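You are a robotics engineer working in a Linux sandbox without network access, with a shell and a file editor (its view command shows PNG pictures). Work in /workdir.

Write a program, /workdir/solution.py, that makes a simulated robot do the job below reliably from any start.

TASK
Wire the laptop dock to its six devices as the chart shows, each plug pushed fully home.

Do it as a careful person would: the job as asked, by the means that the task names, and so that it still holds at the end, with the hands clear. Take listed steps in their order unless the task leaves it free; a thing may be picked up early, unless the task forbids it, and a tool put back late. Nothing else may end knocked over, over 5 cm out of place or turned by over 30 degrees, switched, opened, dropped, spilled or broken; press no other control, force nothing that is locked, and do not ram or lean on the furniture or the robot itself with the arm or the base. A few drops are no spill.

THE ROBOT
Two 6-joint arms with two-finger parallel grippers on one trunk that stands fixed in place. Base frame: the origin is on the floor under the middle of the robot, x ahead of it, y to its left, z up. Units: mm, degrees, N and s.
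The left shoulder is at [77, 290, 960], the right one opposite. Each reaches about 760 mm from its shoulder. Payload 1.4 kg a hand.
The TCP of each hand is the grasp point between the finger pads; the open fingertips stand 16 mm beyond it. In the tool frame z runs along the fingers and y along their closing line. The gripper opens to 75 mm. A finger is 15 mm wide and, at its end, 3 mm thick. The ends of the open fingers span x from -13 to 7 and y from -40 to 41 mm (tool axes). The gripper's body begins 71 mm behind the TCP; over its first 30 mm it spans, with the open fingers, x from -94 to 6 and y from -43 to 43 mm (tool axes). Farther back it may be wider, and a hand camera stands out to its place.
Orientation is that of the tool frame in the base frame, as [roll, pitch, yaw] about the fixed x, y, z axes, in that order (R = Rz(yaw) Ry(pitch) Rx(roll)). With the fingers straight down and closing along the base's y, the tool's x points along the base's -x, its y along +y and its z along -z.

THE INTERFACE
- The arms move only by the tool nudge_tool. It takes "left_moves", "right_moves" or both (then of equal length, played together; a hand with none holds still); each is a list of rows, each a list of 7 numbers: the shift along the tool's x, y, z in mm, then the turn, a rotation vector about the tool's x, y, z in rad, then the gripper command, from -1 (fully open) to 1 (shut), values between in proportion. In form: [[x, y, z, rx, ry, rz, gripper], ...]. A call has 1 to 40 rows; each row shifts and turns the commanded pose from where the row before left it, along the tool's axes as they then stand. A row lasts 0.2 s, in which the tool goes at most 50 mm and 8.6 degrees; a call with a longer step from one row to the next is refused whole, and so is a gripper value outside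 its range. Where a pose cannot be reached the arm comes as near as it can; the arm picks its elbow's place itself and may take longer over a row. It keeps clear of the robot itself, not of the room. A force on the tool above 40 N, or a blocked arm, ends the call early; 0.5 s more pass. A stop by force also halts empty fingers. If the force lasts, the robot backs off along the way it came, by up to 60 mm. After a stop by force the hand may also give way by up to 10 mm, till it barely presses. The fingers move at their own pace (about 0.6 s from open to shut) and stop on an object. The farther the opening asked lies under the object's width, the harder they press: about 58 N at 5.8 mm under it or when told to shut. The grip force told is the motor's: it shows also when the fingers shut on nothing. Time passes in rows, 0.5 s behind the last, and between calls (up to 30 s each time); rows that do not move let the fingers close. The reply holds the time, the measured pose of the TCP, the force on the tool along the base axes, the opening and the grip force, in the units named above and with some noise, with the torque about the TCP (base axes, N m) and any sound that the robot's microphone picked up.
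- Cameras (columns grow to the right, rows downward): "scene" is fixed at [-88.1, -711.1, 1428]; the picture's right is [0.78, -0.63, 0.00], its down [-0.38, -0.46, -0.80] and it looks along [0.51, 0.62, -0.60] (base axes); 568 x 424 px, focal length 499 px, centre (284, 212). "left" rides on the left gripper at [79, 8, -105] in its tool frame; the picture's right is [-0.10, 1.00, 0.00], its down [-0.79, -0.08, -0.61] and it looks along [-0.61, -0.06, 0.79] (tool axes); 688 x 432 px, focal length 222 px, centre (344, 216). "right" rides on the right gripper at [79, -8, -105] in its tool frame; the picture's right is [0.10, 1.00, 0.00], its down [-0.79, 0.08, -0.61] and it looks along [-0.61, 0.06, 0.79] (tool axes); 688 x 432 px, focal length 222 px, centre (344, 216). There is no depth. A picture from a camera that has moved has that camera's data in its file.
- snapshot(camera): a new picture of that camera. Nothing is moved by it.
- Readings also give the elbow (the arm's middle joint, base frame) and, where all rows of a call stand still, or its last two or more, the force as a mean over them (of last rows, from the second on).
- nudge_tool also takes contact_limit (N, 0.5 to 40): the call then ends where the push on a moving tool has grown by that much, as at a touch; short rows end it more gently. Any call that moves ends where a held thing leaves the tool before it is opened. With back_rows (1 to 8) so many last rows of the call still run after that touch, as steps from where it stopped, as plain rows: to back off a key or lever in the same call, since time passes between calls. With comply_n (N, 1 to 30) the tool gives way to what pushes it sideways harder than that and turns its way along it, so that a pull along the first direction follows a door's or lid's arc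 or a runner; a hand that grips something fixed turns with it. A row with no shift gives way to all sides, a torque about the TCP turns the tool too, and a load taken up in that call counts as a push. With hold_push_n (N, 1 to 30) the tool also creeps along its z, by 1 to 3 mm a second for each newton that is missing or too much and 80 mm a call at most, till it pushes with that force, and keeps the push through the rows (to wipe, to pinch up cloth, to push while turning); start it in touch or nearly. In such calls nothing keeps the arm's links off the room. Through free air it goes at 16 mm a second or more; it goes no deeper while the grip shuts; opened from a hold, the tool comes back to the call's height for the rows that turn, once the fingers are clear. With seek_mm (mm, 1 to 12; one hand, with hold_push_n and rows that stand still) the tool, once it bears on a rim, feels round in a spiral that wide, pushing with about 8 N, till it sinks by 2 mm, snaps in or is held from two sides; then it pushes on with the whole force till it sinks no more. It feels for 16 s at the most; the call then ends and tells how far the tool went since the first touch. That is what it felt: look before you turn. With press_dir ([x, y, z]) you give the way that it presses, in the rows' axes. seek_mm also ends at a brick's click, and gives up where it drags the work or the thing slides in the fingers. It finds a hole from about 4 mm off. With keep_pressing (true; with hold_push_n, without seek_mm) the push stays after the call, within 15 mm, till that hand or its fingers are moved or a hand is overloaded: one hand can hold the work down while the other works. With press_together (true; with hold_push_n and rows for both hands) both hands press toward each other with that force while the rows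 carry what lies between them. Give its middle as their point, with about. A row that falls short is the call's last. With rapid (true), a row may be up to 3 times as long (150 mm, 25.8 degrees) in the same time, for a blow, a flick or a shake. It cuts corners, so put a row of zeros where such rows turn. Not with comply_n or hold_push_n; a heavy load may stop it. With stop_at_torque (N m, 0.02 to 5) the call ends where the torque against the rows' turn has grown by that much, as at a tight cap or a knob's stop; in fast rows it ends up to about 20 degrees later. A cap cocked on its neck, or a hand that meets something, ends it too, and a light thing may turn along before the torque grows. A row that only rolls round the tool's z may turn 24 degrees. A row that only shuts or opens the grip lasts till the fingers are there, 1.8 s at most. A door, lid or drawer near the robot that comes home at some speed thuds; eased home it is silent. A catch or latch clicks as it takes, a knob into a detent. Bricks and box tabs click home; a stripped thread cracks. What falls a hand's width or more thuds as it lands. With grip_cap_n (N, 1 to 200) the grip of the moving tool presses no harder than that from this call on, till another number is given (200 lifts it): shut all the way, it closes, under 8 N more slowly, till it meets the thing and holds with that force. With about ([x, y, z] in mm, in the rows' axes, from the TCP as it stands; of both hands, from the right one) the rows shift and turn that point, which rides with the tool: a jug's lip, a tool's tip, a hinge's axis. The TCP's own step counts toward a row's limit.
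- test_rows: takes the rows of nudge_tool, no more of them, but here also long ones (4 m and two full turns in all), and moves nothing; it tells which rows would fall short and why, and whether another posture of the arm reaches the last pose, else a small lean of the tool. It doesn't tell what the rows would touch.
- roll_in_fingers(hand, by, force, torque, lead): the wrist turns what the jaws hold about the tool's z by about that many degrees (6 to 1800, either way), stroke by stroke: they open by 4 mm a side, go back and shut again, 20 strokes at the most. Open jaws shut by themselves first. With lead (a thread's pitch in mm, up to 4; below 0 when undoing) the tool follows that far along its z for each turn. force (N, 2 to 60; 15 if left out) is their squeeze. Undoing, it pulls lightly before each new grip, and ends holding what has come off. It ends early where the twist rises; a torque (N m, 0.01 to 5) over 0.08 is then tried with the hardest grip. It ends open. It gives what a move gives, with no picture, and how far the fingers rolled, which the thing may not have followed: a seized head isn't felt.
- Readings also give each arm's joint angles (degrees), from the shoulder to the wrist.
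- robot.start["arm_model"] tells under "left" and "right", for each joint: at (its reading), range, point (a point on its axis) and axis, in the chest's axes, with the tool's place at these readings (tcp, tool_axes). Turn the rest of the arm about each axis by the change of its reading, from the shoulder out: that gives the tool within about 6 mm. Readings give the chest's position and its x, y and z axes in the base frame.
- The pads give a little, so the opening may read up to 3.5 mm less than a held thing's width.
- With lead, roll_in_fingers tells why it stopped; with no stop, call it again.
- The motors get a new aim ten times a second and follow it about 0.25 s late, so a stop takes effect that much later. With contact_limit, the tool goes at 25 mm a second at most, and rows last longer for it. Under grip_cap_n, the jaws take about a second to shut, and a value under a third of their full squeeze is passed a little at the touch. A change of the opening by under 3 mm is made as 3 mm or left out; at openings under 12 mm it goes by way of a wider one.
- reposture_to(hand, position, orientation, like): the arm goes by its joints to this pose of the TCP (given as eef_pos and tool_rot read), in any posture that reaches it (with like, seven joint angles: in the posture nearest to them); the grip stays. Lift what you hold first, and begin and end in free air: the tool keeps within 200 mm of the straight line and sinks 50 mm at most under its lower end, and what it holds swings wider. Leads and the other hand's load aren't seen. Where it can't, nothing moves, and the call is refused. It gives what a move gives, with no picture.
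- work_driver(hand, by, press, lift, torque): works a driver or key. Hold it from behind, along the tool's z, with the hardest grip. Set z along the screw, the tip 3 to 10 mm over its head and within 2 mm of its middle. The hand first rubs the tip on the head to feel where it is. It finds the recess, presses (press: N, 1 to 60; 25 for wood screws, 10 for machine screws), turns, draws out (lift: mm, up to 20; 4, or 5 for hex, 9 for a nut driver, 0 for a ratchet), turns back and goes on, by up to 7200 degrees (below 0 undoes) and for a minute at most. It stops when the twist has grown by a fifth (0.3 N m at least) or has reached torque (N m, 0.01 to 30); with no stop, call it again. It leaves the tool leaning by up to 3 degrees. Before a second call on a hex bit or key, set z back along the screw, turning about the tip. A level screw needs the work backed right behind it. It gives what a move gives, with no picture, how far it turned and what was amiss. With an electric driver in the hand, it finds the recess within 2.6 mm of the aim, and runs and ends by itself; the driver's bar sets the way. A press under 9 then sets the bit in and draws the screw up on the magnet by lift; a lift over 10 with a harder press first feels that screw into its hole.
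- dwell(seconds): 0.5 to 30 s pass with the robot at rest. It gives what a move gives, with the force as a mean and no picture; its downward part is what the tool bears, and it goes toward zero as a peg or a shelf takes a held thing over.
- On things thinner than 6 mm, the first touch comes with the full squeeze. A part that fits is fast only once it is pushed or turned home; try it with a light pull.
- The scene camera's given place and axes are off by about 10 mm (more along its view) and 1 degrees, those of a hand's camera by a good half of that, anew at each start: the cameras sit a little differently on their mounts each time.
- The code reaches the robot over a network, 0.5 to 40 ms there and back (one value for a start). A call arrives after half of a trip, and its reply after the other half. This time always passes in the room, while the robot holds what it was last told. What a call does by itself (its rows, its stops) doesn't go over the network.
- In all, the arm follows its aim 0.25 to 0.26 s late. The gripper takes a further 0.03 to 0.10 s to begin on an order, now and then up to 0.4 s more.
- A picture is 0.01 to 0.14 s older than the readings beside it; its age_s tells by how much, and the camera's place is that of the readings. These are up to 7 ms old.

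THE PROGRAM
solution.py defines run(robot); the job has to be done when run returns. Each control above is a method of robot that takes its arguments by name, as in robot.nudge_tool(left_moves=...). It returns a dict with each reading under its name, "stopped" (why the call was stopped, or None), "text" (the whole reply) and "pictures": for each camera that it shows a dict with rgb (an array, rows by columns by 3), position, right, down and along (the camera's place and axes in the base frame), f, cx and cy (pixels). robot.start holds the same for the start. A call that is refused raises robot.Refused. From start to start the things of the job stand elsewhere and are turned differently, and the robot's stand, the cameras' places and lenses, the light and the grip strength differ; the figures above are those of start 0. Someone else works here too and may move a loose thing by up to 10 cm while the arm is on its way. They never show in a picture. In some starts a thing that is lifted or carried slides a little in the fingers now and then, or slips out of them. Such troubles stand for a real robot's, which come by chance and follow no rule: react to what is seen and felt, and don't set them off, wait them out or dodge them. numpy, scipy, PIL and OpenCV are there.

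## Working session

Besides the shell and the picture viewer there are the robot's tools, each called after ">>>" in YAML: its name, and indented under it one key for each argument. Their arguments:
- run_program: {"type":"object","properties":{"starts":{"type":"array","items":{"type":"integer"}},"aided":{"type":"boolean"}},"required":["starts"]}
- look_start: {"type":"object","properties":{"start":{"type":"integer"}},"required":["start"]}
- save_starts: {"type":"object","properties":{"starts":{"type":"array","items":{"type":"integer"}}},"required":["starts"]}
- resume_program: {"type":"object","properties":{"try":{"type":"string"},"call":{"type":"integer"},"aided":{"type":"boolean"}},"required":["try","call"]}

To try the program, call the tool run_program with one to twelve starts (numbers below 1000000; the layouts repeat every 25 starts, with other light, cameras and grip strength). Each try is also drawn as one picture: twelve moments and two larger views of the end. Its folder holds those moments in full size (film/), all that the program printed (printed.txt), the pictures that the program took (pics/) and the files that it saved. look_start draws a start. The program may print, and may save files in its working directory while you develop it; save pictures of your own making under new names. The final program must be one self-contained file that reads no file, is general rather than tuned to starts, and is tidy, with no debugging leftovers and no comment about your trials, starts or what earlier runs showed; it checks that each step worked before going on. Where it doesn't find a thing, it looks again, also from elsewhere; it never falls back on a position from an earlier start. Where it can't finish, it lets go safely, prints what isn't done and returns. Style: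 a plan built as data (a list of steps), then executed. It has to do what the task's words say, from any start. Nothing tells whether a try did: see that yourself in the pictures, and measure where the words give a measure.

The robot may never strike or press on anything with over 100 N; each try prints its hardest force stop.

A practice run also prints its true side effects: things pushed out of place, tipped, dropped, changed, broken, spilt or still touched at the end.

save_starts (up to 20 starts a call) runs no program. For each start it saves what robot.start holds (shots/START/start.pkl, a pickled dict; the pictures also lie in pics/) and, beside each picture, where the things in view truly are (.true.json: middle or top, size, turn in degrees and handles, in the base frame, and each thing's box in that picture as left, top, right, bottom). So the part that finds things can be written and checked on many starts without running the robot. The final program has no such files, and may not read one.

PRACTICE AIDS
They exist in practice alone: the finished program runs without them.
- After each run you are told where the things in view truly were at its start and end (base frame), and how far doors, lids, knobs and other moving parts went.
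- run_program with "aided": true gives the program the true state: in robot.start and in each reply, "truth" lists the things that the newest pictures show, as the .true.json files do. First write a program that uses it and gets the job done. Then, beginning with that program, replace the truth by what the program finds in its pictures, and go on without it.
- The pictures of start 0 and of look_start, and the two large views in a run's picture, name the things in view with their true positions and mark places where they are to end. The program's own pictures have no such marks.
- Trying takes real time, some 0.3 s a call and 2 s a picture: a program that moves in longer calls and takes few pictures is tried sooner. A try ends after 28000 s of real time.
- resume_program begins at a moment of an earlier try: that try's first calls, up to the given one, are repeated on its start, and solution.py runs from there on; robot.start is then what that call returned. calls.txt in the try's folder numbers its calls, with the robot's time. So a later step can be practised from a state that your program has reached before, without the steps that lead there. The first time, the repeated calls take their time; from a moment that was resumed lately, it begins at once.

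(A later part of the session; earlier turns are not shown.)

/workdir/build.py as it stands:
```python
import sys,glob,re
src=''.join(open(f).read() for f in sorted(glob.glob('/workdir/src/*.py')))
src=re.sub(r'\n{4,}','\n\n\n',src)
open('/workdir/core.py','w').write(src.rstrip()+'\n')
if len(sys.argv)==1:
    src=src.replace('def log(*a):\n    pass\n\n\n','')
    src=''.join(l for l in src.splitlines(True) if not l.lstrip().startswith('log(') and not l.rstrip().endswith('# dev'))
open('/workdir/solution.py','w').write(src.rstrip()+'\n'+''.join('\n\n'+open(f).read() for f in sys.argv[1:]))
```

```bash
cd /workdir && python3 build.py && sed -n 1,600p solution.py
```

```text
"""Wires the laptop dock to its six devices.

Lengths are in mm and angles in degrees. Poses are 4 x 4 matrices in the board's frame: the origin lies on the
table under the middle of the dock's front, x points into the devices, y to the left and z up. A plug's frame has
its origin where the nose leaves the body, x along the nose and z up.
"""
from collections import Counter, namedtuple
from contextlib import suppress
from functools import cache
from itertools import takewhile

import cv2
import numpy as np
from numpy.linalg import inv, norm
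from scipy.optimize import lsq_linear
from scipy.spatial import ConvexHull
from scipy.spatial.transform import Rotation

# ---------------------------------------------------------------------------------------------- the things

Device = namedtuple("Device", "y width depth height colour")
DEVICES = {
    "power supply": Device(355.0, 68.0, 104.0, 54.0, (45, 45, 45)),
    "router": Device(272.0, 80.0, 83.0, 49.0, (225, 222, 208)),
    "backup drive": Device(184.8, 77.5, 110.0, 49.3, (52, 74, 140)),
    "dock": Device(0.0, 276.0, 114.5, 50.0, (82, 85, 88)),
    "card reader": Device(-185.0, 70.0, 70.0, 49.0, (175, 175, 172)),
    "screen": Device(-269.7, 83.0, 93.0, 49.0, (52, 54, 57)),
    "speaker": Device(-354.0, 70.0, 75.0, 56.0, (160, 45, 45)),
}
PLANK = np.array([(0, -402, 0), (130, 402, 16.4)])
SOLIDS = np.array([[(0, d.y - d.width / 2, 0), (d.depth, d.y + d.width / 2, d.height)] for d in DEVICES.values()]
                  + [PLANK, [(54, -103, 46), (98, 103, 59)], [(48, -352, 78), (70, -188, 190)]], float)
SOCKET_Z, BEZEL_X, BEZEL_SIZE = 29.5, -0.3, (26.7, 18.7)
WOOD, TABLE, BEZEL = np.array([(75, 55, 30), (130, 130, 115), (108, 106, 98)], float)

# The wiring chart, with each lead's plug body (length, width, height), its corner radius, nose length, socket hole,
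# and its tint: the logarithm of its colour over the table's.
Lead = namedtuple("Lead", "dock_y device body radius nose hole round tint")
LEADS = {
    "black": Lead(112.5, "power supply", (27.0, 10.5, 11.0), 3.75, 9.0, (6.4, 6.4), True, (-0.9, -0.9, -0.8)),
    "yellow": Lead(67.5, "router", (23.5, 13.3, 12.4), 2.5, 13.0, (13.1, 9.3), False, (0.4, 0.2, -0.9)),
    "blue": Lead(22.5, "backup drive", (24.2, 15.4, 8.8), 2.5, 9.7, (13.5, 5.9), False, (-0.75, -0.35, 0.4)),
    "white": Lead(-22.5, "card reader", (22.7, 12.3, 7.7), 2.5, 7.0, (10.0, 3.9), False, (0.55, 0.55, 0.6)),
    "red": Lead(-67.5, "screen", (26.7, 20.5, 10.6), 2.0, 9.3, (15.2, 5.8), False, (0.2, -0.85, -0.8)),
    "green": Lead(-112.5, "speaker", (23.0, 10.1, 9.6), 3.0, 12.5, (4.3, 4.3), True, (-0.77, 0.03, -0.5)),
}
CABLE, HANGING = 345, 110  # a cable's length, and how much of it hangs in the air behind a socket
LINK, LINKS = 8.0, 50  # a lead with its plugs as a chain
TABLE_DEPTH, TABLE_HALF_WIDTH = 228, 590
DARK = (-0.33, -0.33, -0.33)
FINGERTIP = np.array([5.0, 0, 16])  # between the fingers' corners on the camera's side, in the tool's frame


def socket_y(colour, end):
    return LEADS[colour].dock_y if end == "dock" else DEVICES[end].y


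def socket_pose(colour, end):
    """The pose of a plug that is fully home."""
    return pose(at=(BEZEL_X, socket_y(colour, end), SOCKET_Z))


# ---------------------------------------------------------------------------------------------- geometry

def pose(turn=None, at=(0, 0, 0)):
    T = np.eye(4)
    T[:3, 3] = at
    if turn is not None:
        T[:3, :3] = turn
    return T


def placed(at, heading=0.0, pitch=0.0, roll=0.0):
    return pose(Rotation.from_euler("xyz", (roll, pitch, heading), degrees=True).as_matrix(), at)


def heading_of(T):
    return np.degrees(np.arctan2(T[1, 0], T[0, 0]))


def wrap(angle):
    return (angle + 180) % 360 - 180


def twist(v):
    """The pose for a shift v[:3] and a rotation vector v[3:]."""
    return pose(cv2.Rodrigues(np.radians(np.asarray(v[3:], float)))[0], v[:3])


def untwist(T):
    return np.r_[T[:3, 3], Rotation.from_matrix(T[:3, :3]).as_rotvec(degrees=True)]


def carry(T, points):
    return np.asarray(points, float) @ T[:3, :3].T + T[:3, 3]


def carry_many(T, twists, points):
    """The points as T @ twist(v) places them, for each v of the twists."""
    turns = Rotation.from_rotvec(twists[:, 3:], degrees=True).as_matrix()
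    return carry(T, points @ turns.transpose(0, 2, 1) + twists[:, None, :3])


def shifted(T, by):
    return pose(at=by) @ T


def hand(at, heading=0.0, tilt=0.0, lean=0.0):
    """The tool with its fingers down, their near corner at this point, and its camera looking along the heading."""
    return placed(at, heading, -tilt) @ placed((0, 0, 0), roll=lean) @ pose(np.diag([-1.0, 1, -1])) @ pose(at=-FINGERTIP)


def spread(*sigmas):
    return np.diag(np.square(np.array(sigmas, float)))


def section(width, height, radius=0.0):
    """The 16 corners (y, z) of a rounded rectangle."""
    a = (np.arange(4)[:, None] + (0, 0.34, 0.66, 1)).ravel() * np.pi / 2
    corners = np.repeat([(1, 1), (-1, 1), (-1, -1), (1, -1)], 4, axis=0) * (width / 2 - radius, height / 2 - radius)
    return corners + radius * np.c_[np.cos(a), np.sin(a)]


def prism(x0, x1, corners):
    return np.vstack([np.c_[np.full(len(corners), x), corners] for x in (x0, x1)])


def grid(*axes):
    return np.stack(np.meshgrid(*axes, indexing="ij"), -1).reshape(-1, len(axes)).astype(float)


def mesh(xs, ys):
    """A grid of places on the table. Such places are complex numbers x + iy."""
    return grid(xs, ys) @ (1, 1j)


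def turn(heading):
    return np.exp(1j * np.radians(heading))


def flat_place(T):
    """A pose seen from above: its place and its direction."""
    return T[0, 3] + 1j * T[1, 3], turn(heading_of(T))


def resampled(line, count):
    along = np.r_[0, np.cumsum(abs(np.diff(line)))]
    return np.interp(np.linspace(0, along[-1], count), along, line)


# ---------------------------------------------------------------------------------------------- edge models

class Edges(namedtuple("Edges", "points tangents tones weights")):
    """Points on edges. Seen along its tangent, an edge has more of its tone on the left than on the right."""

    @staticmethod
    def line(a, b, tone, step, weight=1.0):
        a, b = np.array(a, float), np.array(b, float)
        n = max(1, round(norm(b - a) / step))
        points = a + (b - a) * ((np.arange(n) + 0.5) / n)[:, None]
        return Edges(points, np.tile((b - a) / norm(b - a), (n, 1)), np.tile(tone, (n, 1)), np.full(n, weight))

    @staticmethod
    def join(parts):
        return Edges(*map(np.concatenate, zip(*parts)))

    def only(self, keep):
        return Edges(*(column[keep] for column in self))

    def carried(self, T):
        return self._replace(points=carry(T, self.points), tangents=self.tangents @ T[:3, :3].T)


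def contrast(inner, outer):
    step = np.subtract(inner, outer)
    return step / norm(step)


def board_edges():
    """The edges of the plank, the devices and the sockets, and the normal of the face that each belongs to."""
    fronts = [Edges.line((0, PLANK[1, 1], 0), (0, PLANK[0, 1], 0), contrast(WOOD, TABLE), 6, 0.5)]
    tops = []
    for d in DEVICES.values():
        left, right, low, top = d.y + d.width / 2, d.y - d.width / 2, PLANK[1, 2], d.height
        lit, shaded = np.array(d.colour, float), np.array(d.colour) * 0.56
        rim = contrast(lit, (100, 95, 80))
        fronts += [Edges.line((0, left - 2, low), (0, right + 2, low), contrast(shaded, WOOD), 6),
                   Edges.line((0, right + 2, top), (0, left - 2, top), contrast(shaded, lit), 6, 0.3)]
        tops += [Edges.line((d.depth - 3, left, top), (3, left, top), rim, 6, 0.4),
                 Edges.line((3, right, top), (d.depth - 3, right, top), rim, 6, 0.4),
                 Edges.line((d.depth, right + 2, top), (d.depth, left - 2, top), rim, 6, 0.3)]
    for colour, lead in LEADS.items():
        for end in ("dock", lead.device):
            centre, face = socket_pose(colour, end)[:3, 3], np.array(DEVICES[end].colour) * 0.56
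            frames = [(lead.hole, lead.round, contrast((35, 35, 33), BEZEL), 2.5)]
            if norm(BEZEL - face) > 50:
                frames.append((BEZEL_SIZE, False, contrast(BEZEL, face), 3))
            for size, is_round, tone, step in frames:
                if is_round:
                    a = np.arange(20) * np.pi / 10
                    ring = np.c_[0 * a, np.cos(a), np.sin(a)] * size[0] / 2 + centre
                    sides = zip(ring[1::2], ring[::2])
                else:
                    ring = np.array([(0, 1, 1), (0, 1, -1), (0, -1, -1), (0, -1, 1)]) * (0, *size) / 2 + centre
                    sides = [(a + (b - a) / norm(b - a), b - (b - a) / norm(b - a))
                             for a, b in zip(ring, np.roll(ring, -1, 0))]
                fronts += [Edges.line(a, b, tone, step) for a, b in sides]
    fronts, tops = Edges.join(fronts), Edges.join(tops)
    return Edges.join([fronts, tops]), np.repeat([(-1, 0, 0), (0, 0, 1)], [len(fronts[0]), len(tops[0])], axis=0)


def board_patches():
    """Points scattered over the board's faces and the table before it, with their colours."""
    rng = np.random.default_rng(0)
    faces = [(PLANK[0], (0, *PLANK[1, 1:]), 400, WOOD), ((-22, -420, 0), (-3, 420, 0), 300, TABLE)]
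    for d in DEVICES.values():
        left, right = d.y + d.width / 2, d.y - d.width / 2
        faces += [((0, right, PLANK[1, 2]), (0, left, d.height), 1.2 * d.width, np.array(d.colour) * 0.56),
                  ((0, right, d.height), (50, left, d.height), 0.6 * d.width, d.colour)]
    points = np.vstack([rng.uniform(low, high, (int(n), 3)) for low, high, n, _ in faces])
    colours = np.vstack([np.tile(colour, (int(n), 1)) for _, _, n, colour in faces]).astype(float)
    sockets = [socket_y(colour, end) for colour, lead in LEADS.items() for end in ("dock", lead.device)]
    colours[(points[:, 0] == 0) & (abs(points[:, 1:2] - sockets).min(1) < BEZEL_SIZE[0] / 2)
            & (abs(points[:, 2] - SOCKET_Z) < BEZEL_SIZE[1] / 2)] = BEZEL
    return points, colours


def finger_edges(opening):
    """The outline that the fingers show to their own camera, in the tool's frame."""
    corners = np.array([(5.2, 20.8, -42.9), (5.2, 7.46, -11.05), (5.1, 2.65, 16.36), (4.6, 0, 16.0),
                        (-8.0, -0.04, 15.26), (-37.5, 1.24, -19.0)]) + (0, opening / 2, 0)
    lines = []
    for chain in (corners, corners[::-1] * (1, -1, 1)):
        for a, b in zip(chain, chain[1:]):
            lines.append(Edges.line(a + 0.1 * (b - a), b + 0.1 * (a - b), DARK, 2))
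    return Edges.join(lines)


def behind_solids(points, eye):
    rays = (eye - points) / norm(eye - points, axis=1)[:, None] + 1e-9
    a = (SOLIDS[:, 0] + 0.7 - points[:, None]) / rays[:, None]
    b = (SOLIDS[:, 1] - 0.7 - points[:, None]) / rays[:, None]
    enter, leave = np.minimum(a, b).max(2), np.maximum(a, b).min(2)
    return ((leave > enter) & (leave > 1)).any(1)


def hand_points(opening):
    """Points on the outside of the fingers, the gripper's body and the camera, in the tool's frame."""
    z = np.arange(16, -57, -4.0)
    thick = opening / 2 + np.interp(-z, (-16, 11, 43, 56), (2.6, 7.5, 21, 27))
    far = -8 - 0.87 * (16 - z)
    fingers = np.vstack([np.c_[np.full(len(z), 5.0), thick, z], np.c_[(5 + far) / 2, (thick + opening / 2 + 3) / 2, z],
                         np.c_[far, np.full(len(z), opening / 2 + 3), z]])
    body = grid(np.linspace(-94, 20, 9), (-48, -24, 0, 24, 48), (-66, -100, -135))
    camera = carry(placed((79, 0, -105), pitch=-37.5), grid((-20, 0, 20), (-28, -10, 10, 28), (-28, -12, 4)))
    return np.vstack([fingers, fingers * (1, -1, 1), body, camera])


def room_round(points, seated):
    """How near the points come to the board, to the plugs seated in it or to the wall beside the table."""
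    boxes = [socket_pose(colour, end)[:3, 3] + np.array([(-1.7, -0.5, -0.5), (0, 0.5, 0.5)]) * LEADS[colour].body
             for colour, end in seated]
    boxes, points = np.array([*SOLIDS, *boxes]), points[:, None]
    gaps = norm(np.maximum(np.maximum(boxes[:, 0] - points, points - boxes[:, 1]), 0), axis=2)
    return min(gaps.min(), TABLE_HALF_WIDTH + 15 - points[..., 1].max())


BOARD_EDGES, BOARD_FACES = board_edges()
PATCH_POINTS, PATCH_COLOURS = board_patches()


# ---------------------------------------------------------------------------------------------- pictures

Fit = namedtuple("Fit", "twist cov share count")


def search(score, cov, tries=200, rounds=8, seed=0):
    """The twist with the best score under a prior of this covariance (cross-entropy method)."""
    rng = np.random.default_rng(seed)
    mean, root, info = np.zeros(6), np.linalg.cholesky(cov), inv(cov)
    for _ in range(rounds):
        twists = mean + rng.standard_normal((tries, 6)) @ root.T
        twists[0] = mean
        scores = score(twists)
        best = twists[np.argsort(0.002 * ((twists @ info) * twists).sum(1) - scores)[:tries // 8]]
        root = np.linalg.cholesky(0.9 * (best - mean).T @ (best - mean) / len(best) + 0.15 * root @ root.T)
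        mean = best.mean(0)
    return mean, scores.max()


def hues(colours):
    root = np.sqrt(colours)
    return np.stack([root.mean(-1), 1.5 * (root[..., 0] - root[..., 1]), 1.5 * (root[..., 2] - root[..., 1])], -1)


class View:
    """A picture of a hand's camera. mount is the camera in the tool's frame, camera the same in the board's."""

    def __init__(self, picture, mount, opening):
        self.image = cv2.GaussianBlur(np.asarray(picture["rgb"], np.float32), (0, 0), 0.6)
        self.image *= 120 / np.percentile(self.image[::4, ::4, 1], 70)
        self.f, self.centre = picture["f"], np.array([picture["cx"], picture["cy"]]) - 0.5
        self.mount, self.opening, self.camera, self.located = mount, opening, None, False
        self.hidden = np.ones(self.image.shape[:2], np.uint8)
        self.hidden[3:-3, 3:-3] = 0
        self.hide(inv(mount), grid((7, -94), (-45, 45), (-67, -110)))
        finger = np.array([(6, -0.7, 17.5), (-9, -0.7, 17), (6, 4, 17.5), (-9, 4, 17), (-72, 0, -55), (-72, 20, -55),
                           (7, -0.7, -55), (7, 27, -55), (6, 30, -66)]) + (0, opening / 2, 0)
        for side in (1, -1):
            self.hide(inv(mount), finger * (1, side, 1))

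    def pixels(self, points):
        return points[..., :2] / np.maximum(points[..., 2:], 1) * self.f + self.centre

    def hide(self, T, corners):
        hull = cv2.convexHull(np.rint(self.pixels(carry(T, corners))).astype(np.int32))
        cv2.fillConvexPoly(self.hidden, hull, 1)

    def free(self, pixels):
        x, y = np.moveaxis(np.clip(pixels + 0.5, 0, np.array(self.hidden.shape[::-1]) - 1).astype(int), -1, 0)
        return self.hidden[y, x] == 0

    def sample(self, pixels, image=None):
        flat = pixels.reshape(-1, pixels.shape[-2], 2).astype(np.float32)
        values = cv2.remap(self.image if image is None else image, flat[..., 0], flat[..., 1], cv2.INTER_LINEAR,
                           borderMode=cv2.BORDER_REPLICATE)
        return values.reshape(*pixels.shape[:-1], -1)
< truncated lines 329-361 >
... slopes = misses[0], (misses[1:] - misses[0]) / 0.01
                weighted = slopes * (2 * clear * edges.weights / (1 + (miss / (0.3 * reach)) ** 2) ** 2)
                cov = inv(weighted @ slopes.T + info)
                v -= cov @ (weighted @ miss + info @ v)
        hits = edges.weights * (clear > 0.2) * (abs(miss) < 0.8)
        return Fit(v, cov, hits.sum() / edges.weights.sum(), hits.sum())

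    def search_outline(self, T, edges, cov, **effort):
        """A coarse twist for an outline of one tone."""
        normal = self.project(T, edges)[2]
        image = cv2.GaussianBlur(self.image @ np.float32(edges.tones[0]), (0, 0), 1.0)

        def score(twists):
            at = self.pixels(carry_many(T, twists, edges.points))
            return np.tanh((self.sample(at - 2 * normal, image) - self.sample(at + 2 * normal, image)) / 25).mean((1, 2))
        return search(score, cov, **effort)

    def search_board(self, to_camera, cov, blur, **effort):
        """A coarse twist of the board about the camera, from the colours of its faces."""
        points = carry(to_camera, PATCH_POINTS)
        seen = ((points[:, 2] > 30) & (abs(self.pixels(points) - self.centre) < 1.15 * self.centre).all(1)
                & ~behind_solids(PATCH_POINTS, inv(to_camera)[:3, 3]))
        if seen.sum() < 150:
            return np.zeros(6), 0.0
        keep = np.flatnonzero(seen)[::1 + seen.sum() // 600]
        points, wanted = points[keep], hues(PATCH_COLOURS[keep])
        image = hues(cv2.GaussianBlur(self.image, (0, 0), blur)).astype(np.float32)

        def score(twists):
            at = self.pixels(carry_many(pose(), twists, points))
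            free = self.free(at)[..., None]
            count = free.sum(1, keepdims=True) + 1e-6
            a, b = ((c - (c * free).sum(1, keepdims=True) / count) * free for c in (self.sample(at, image), wanted))
            likeness = (a * b).sum((1, 2)) / np.sqrt((a * a).sum((1, 2)) * (b * b).sum((1, 2)) + 1e-6)
            return likeness * np.minimum(1, count.ravel() / (0.4 * len(points)))
        return search(score, cov, **effort)

    def fit_board(self, to_camera, cov, start=np.zeros(6), reaches=(3, 2, 1.5)):
        """The exact twist of the board about the camera."""
        now = twist(start) @ to_camera
        eye, points = inv(now)[:3, 3], carry(now, BOARD_EDGES.points)
        facing = ((eye - BOARD_EDGES.points) * BOARD_FACES).sum(1) / norm(points, axis=1)
        seen = ((points[:, 2] > 30) & (facing > 0.12) & self.free(self.pixels(points))
                & ~behind_solids(BOARD_EDGES.points, eye))
        if seen.sum() < 60:
            return Fit(start, cov, 0.0, 0.0)
        size = np.clip(self.f / norm(points, axis=1) * np.sqrt(abs(facing)), 0, 1)
        edges = BOARD_EDGES._replace(weights=BOARD_EDGES.weights * size).only(seen).carried(to_camera)
        return self.fit(pose(), edges, cov, start, reaches)

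    def plug_outline(self, T, colour, rear=False):
        """The visible outline of a plug's body, or of its rear alone, at the pose T (in the camera's frame)."""
        lead = LEADS[colour]
        length, tint = lead.body[0], np.array(lead.tint)
        tone = contrast(tint, 0.85 * tint.mean() * (np.ptp(tint) > 0.3))
        corners = prism(-length, -length * rear, section(*lead.body[1:], lead.radius))
        ring = corners[cv2.convexHull(self.pixels(carry(T, corners)).astype(np.float32), returnPoints=False)[::-1, 0]]
        edges = Edges.join([Edges.line(a, b, tone, 1.2, min(1.0, norm(b - a) / 1.2))
                            for a, b in zip(ring, np.roll(ring, -1, 0))])
        at = self.pixels(carry(T, edges.points))
        boot = cv2.convexHull(self.pixels(carry(T, prism(-length - 25, -length, section(7, 7, 3.5)))).astype(np.float32))
        off_boot = np.array([cv2.pointPolygonTest(boot, (float(x), float(y)), True) < -1.5 for x, y in at])
        return edges.only(off_boot & (self.free(at) | rear))

    def fit_plug(self, T, colour, cov, rear=False):
        """The twist of a plug that is expected at the pose T, within this covariance."""
        fit = Fit(np.zeros(6), cov, 0.0, 0.0)
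        for count in range(3):
            edges = self.plug_outline(T @ twist(fit.twist), colour, rear)
            if len(edges.points) < 4:
                return fit._replace(share=0.0)
            if count:
                fit = self.fit(T, edges, cov, fit.twist)
            else:
                fit = fit._replace(twist=self.search_outline(T, edges, cov, tries=400, rounds=12)[0])
        return fit


class TableMap:
    """The table before the board as seen from above, a pixel a millimetre: where each lead's colour shows."""

    XS, YS = -np.arange(TABLE_DEPTH), np.arange(-TABLE_HALF_WIDTH, TABLE_HALF_WIDTH)

    def __init__(self, views, seated):
        points, shape = grid(self.XS, self.YS, [6]), (len(self.XS), len(self.YS))
        total, weights = np.zeros((*shape, 3)), np.full(shape, 1e-9)
        for view in views:
            seen = carry(inv(view.camera), points).reshape(*shape, 3)
            pixels = view.pixels(seen)
            free = (view.free(pixels) & (seen[..., 2] > 20)).astype(np.uint8)
            if free.sum() < 2000:
                continue
            weight = np.minimum(cv2.distanceTransform(free, cv2.DIST_L2, 3) / 15, 1) * (250 / norm(seen, axis=2)) ** 12
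            total = total + self.tints(np.log(view.sample(pixels) + 8), free) * weight[..., None]
            weights = weights + weight
        tints, self.unseen = total / weights[..., None], np.float32(weights < 1e-6)
        self.shows = {colour: self.likeness(tints, np.array(lead.tint)) for colour, lead in LEADS.items()}
        self.shows["black"][:4] = self.shows["yellow"][:4] = 0
        for step in seated:
            self.shows["black"][:42, abs(self.YS - socket_y(*step)) < 25] *= 0.4  # the shadow of its plug
        coloured = cv2.dilate(np.max([self.shows[c] for c in LEADS if c != "black"], axis=0), np.ones((5, 5)))
        self.shows["black"] *= 1 - coloured * np.clip(2 + 2 * tints.mean(-1), 0, 1)
        self.leads = {colour: cv2.morphologyEx(shows, cv2.MORPH_TOPHAT, np.ones((15, 15))) if colour == "black" else shows
                      for colour, shows in self.shows.items()}  # without the broad shadows

    def tints(self, image, free):
        """A logarithmic picture less the bare table with its soft shadows and the board's shadow."""
        along = abs(self.YS) < PLANK[1, 1]
        clear = along & free[:26].all(0)
        if clear.sum() > 100:
            image[:25, along] -= np.median(image[:25, clear] - image[25, clear], axis=1, keepdims=True)
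        small, free = (cv2.resize(a, None, fx=0.5, fy=0.5, interpolation=cv2.INTER_AREA) for a in (image, np.float32(free)))
        table = np.median(small[free > 0], axis=0)
        for (wide, deep), leeway in (((30, 14), 0.5), ((14, 6), 0.3), ((9, 3), 0.2), ((6, 2), 0.15)):
            odd = cv2.dilate(norm(small - table, axis=2), np.ones((3, 3)))
            bare = (free / (1 + (odd / leeway) ** 4))[..., None]
            sums = cv2.GaussianBlur(np.dstack([small * bare, bare]), (0, 0), wide, sigmaY=deep)
            table = (sums[..., :3] + 0.02 * table) / (sums[..., 3:] + 0.02)
        return image - cv2.resize(table, image.shape[1::-1])

    @staticmethod
    def likeness(tints, tint):
        light = tints.mean(-1)
        chroma, wanted = tints - light[..., None], tint - tint.mean()
        strength = norm(chroma, axis=-1) + 1e-6
        if norm(wanted) > 0.2:
            amount = chroma @ wanted / (wanted @ wanted)
            match = np.minimum((amount * norm(wanted) / strength - 0.65) / 0.2, (tints.max(-1) + 0.55) / 0.3)
        elif tint.mean() > 0:
            amount, match = light / tint.mean(), 2.5 - strength / 0.16
        else:
            amount, match = tints.max(-1) / tint.max(), 3.5 - strength / 0.16
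        return (np.clip((amount - 0.2) / 0.45, 0, 1) * np.clip(match, 0, 1)).astype(np.float32)

    def at(self, image, points, beyond=0.0):
        rows, columns = (np.float32(a).reshape(-1, points.shape[-1]) for a in (-points.real, points.imag - self.YS[0]))
        return cv2.remap(image, columns, rows, cv2.INTER_LINEAR, borderValue=beyond).reshape(points.shape)

    def others(self, colour):
        return np.max([shows for c, shows in self.leads.items() if c != colour], axis=0)

    def may_show(self, colour, chance):
        """Where a lead shows, or by this chance lies under another or out of sight."""
        return np.max([self.leads[colour], chance * self.unseen, chance * self.others(colour)], axis=0)

    def covered(self, colour, course):
        """Which joints of a lead's course lie under another lead."""
        nearby = course[:, None] + np.gradient(course)[:, None] * np.linspace(-1.2, 1.2, 13)
        return (self.at(self.others(colour) - self.leads[colour], nearby) > 0.25).any(1)

    def best_plug(self, colour, middles, headings, odds=0.0):
        """The likeliest pose of a plug near one of these places and headings, and its score."""
        lead, shows = LEADS[colour], self.shows[colour]
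        length, width, height = lead.body
        across = np.linspace(-1, 1, 5)
        zones = [(mesh(np.linspace(1 - length, -1, 9), across * (width / 2 - 1)), 1.0),
                 (mesh(np.linspace(-length, 0, 9), (-width / 2 - 3.5, width / 2 + 3.5)), -0.6),
                 (mesh(-length - np.linspace(4, 12, 4), (-7.5, 7.5)), -0.25),
                 (mesh(np.linspace(2.5, 5, 2), across * (width / 2 - 1)), -0.3)]
        # The cable crosses each line behind the plug somewhere, and no line before it.
        lines = np.r_[-length - np.array([3, 9, 16, 24]), lead.nose + np.array([4, 10, 17, 25])]
        probes = np.concatenate([mesh(lines, np.linspace(-7.5, 7.5, 7))] + [zone for zone, _ in zones]) + length / 2
        weights = np.concatenate([np.full(len(zone), weight / len(zone)) for zone, weight in zones])
        # Nor does it go on round a bend, under another lead or out of sight.
        arcs = length / 2 + np.array([[5], [11], [18], [26]]) * turn(np.linspace(-80, 80, 41))
        may_show, found = self.may_show(colour, 0.6), []
        for middle, heading, bonus in np.broadcast(middles, headings, odds):
            for shifts, swings in ((np.arange(-8, 9, 2), np.arange(-36, 37, 12)), (np.arange(-2, 2.1, 0.7), np.arange(-10, 11, 2))):
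                x, y, swing = grid(shifts, shifts, swings).T
                values = self.at(shows, (middle + x + 1j * y)[:, None] + turn(heading + swing)[:, None] * probes)
                scores = values[:, 56:] @ weights + values[:, :56].reshape(-1, 8, 7).max(2) @ np.repeat([0.1, -0.14], 4)
                best = scores.argmax()
                middle, heading = middle + x[best] + 1j * y[best], heading + swing[best]
            ahead = middle + turn(heading) * arcs
            score = scores[best] - 0.5 * self.at(may_show, np.minimum(ahead.real, -1) + 1j * ahead.imag, 0.5).max(1).min()
            front = middle + turn(heading) * length / 2
            found.append((score + bonus, score, placed((front.real, front.imag, height / 2), heading)))
        return max(found, key=lambda entry: entry[0])[1:]

    def clearest_plug(self, colour, apart_from=np.inf):
        mass, peaks = cv2.GaussianBlur(self.shows[colour], (0, 0), LEADS[colour].body[1] / 2.5), []
        for _ in range(12):
            row, column = np.unravel_index(mass.argmax(), mass.shape)
            cv2.circle(mass, (int(column), int(row)), 18, 0, -1)
            peaks.append([-row + 1j * self.YS[column]])
        return self.best_plug(colour, peaks, np.arange(0, 360, 72), -2.0 * (abs(np.array(peaks) - apart_from) < 40))

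    def trace(self, colour, plug):
        """The likeliest way of the cable from a plug on, and a little beyond its end (beam search)."""
        field, bends = cv2.GaussianBlur(np.sqrt(self.may_show(colour, 0.12)), (0, 0), 1.5), np.arange(-30, 31, 5)
        front, ahead = flat_place(plug)
        paths = front + ahead * (np.array([[-1j], [0], [1j]]) - LEADS[colour].body[0])
        headings, scores = np.full(3, heading_of(plug) + 180), np.zeros(3)
        for length in np.arange(0, CABLE + 28, LINK):
            trust = np.interp(length, (20, HANGING), (0.15, 1)) if plug[2, 3] > 20 else 1  # in the air it shows out of place
            headings = headings[:, None] + bends
            links = LINK * turn(headings)
            tips = paths[:, -1:] + links
            scores = (scores[:, None] + trust * (self.at(field, tips, 0.35) + self.at(field, tips - links / 2, 0.35))
                      - 0.001 * bends ** 2 - ((tips.real > 0) & (abs(tips.imag) < PLANK[1, 1]))).ravel()
            tips, headings, order = tips.ravel(), headings.ravel(), np.argsort(-scores)
            cells = np.round(tips / 3) + 1000 * np.round(headings / 15)
            keep = order[np.sort(np.unique(cells[order], return_index=True)[1])[:1500]]
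            paths, headings, scores = np.c_[paths[keep // len(bends)], tips[keep]], headings[keep], scores[keep]
        return paths[0]

    def find_lead(self, colour, seated):
        """A lead's course from one plug's front to the other's, and these two plugs, each with its score."""
        length = LEADS[colour].body[0]
        plugs = [(np.inf, socket_pose(colour, end)) for end in seated] or [self.clearest_plug(colour)]
        path = self.trace(colour, plugs[0][1])
        if len(plugs) < 2:
            tail = np.arange(-8, 0)
            traced = self.best_plug(colour, path[tail], np.angle(path[tail - 1] - path[tail - 4], deg=True), -0.01 * (tail + 3) ** 2)
            clearest = self.clearest_plug(colour, apart_from=flat_place(plugs[0][1])[0])
            if clearest[0] > max(0.7, traced[0] + 0.2):
                plugs, path = [clearest] + plugs, self.trace(colour, clearest[1])
            else:
                plugs.append(traced)
        (front, _), (far, beyond) = (flat_place(plug) for _, plug in plugs)
        boot = far - (length + (30 if plugs[1][0] == np.inf else 6)) * beyond
        return resampled(np.r_[front, path[:15 + abs(path[15:] - boot).argmin()], boot, far], LINKS + 1), plugs


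# ---------------------------------------------------------------------------------------------- the leads

Step = namedtuple("Step", "colour end")
BENDING, WAVES = 7e4, 0.15  # a cable's stiffness over its drag on the table, and the kink that it keeps, in radians


class Wire(namedtuple("Wire", "colour ends tied course under foreseen")):
    """A lead as it was seen, or as it is foreseen to lie (in one case or many). From its first plug to its last:
    their sockets, whether they are in them, the joints of its course, and which of these lie under another lead."""

    def starting_at(self, end):
        if end == self.ends[0]:
            return self
        return self._replace(ends=self.ends[::-1], tied=self.tied[::-1], course=self.course[..., ::-1], under=self.under[::-1])

    def loose_ends(self):
```

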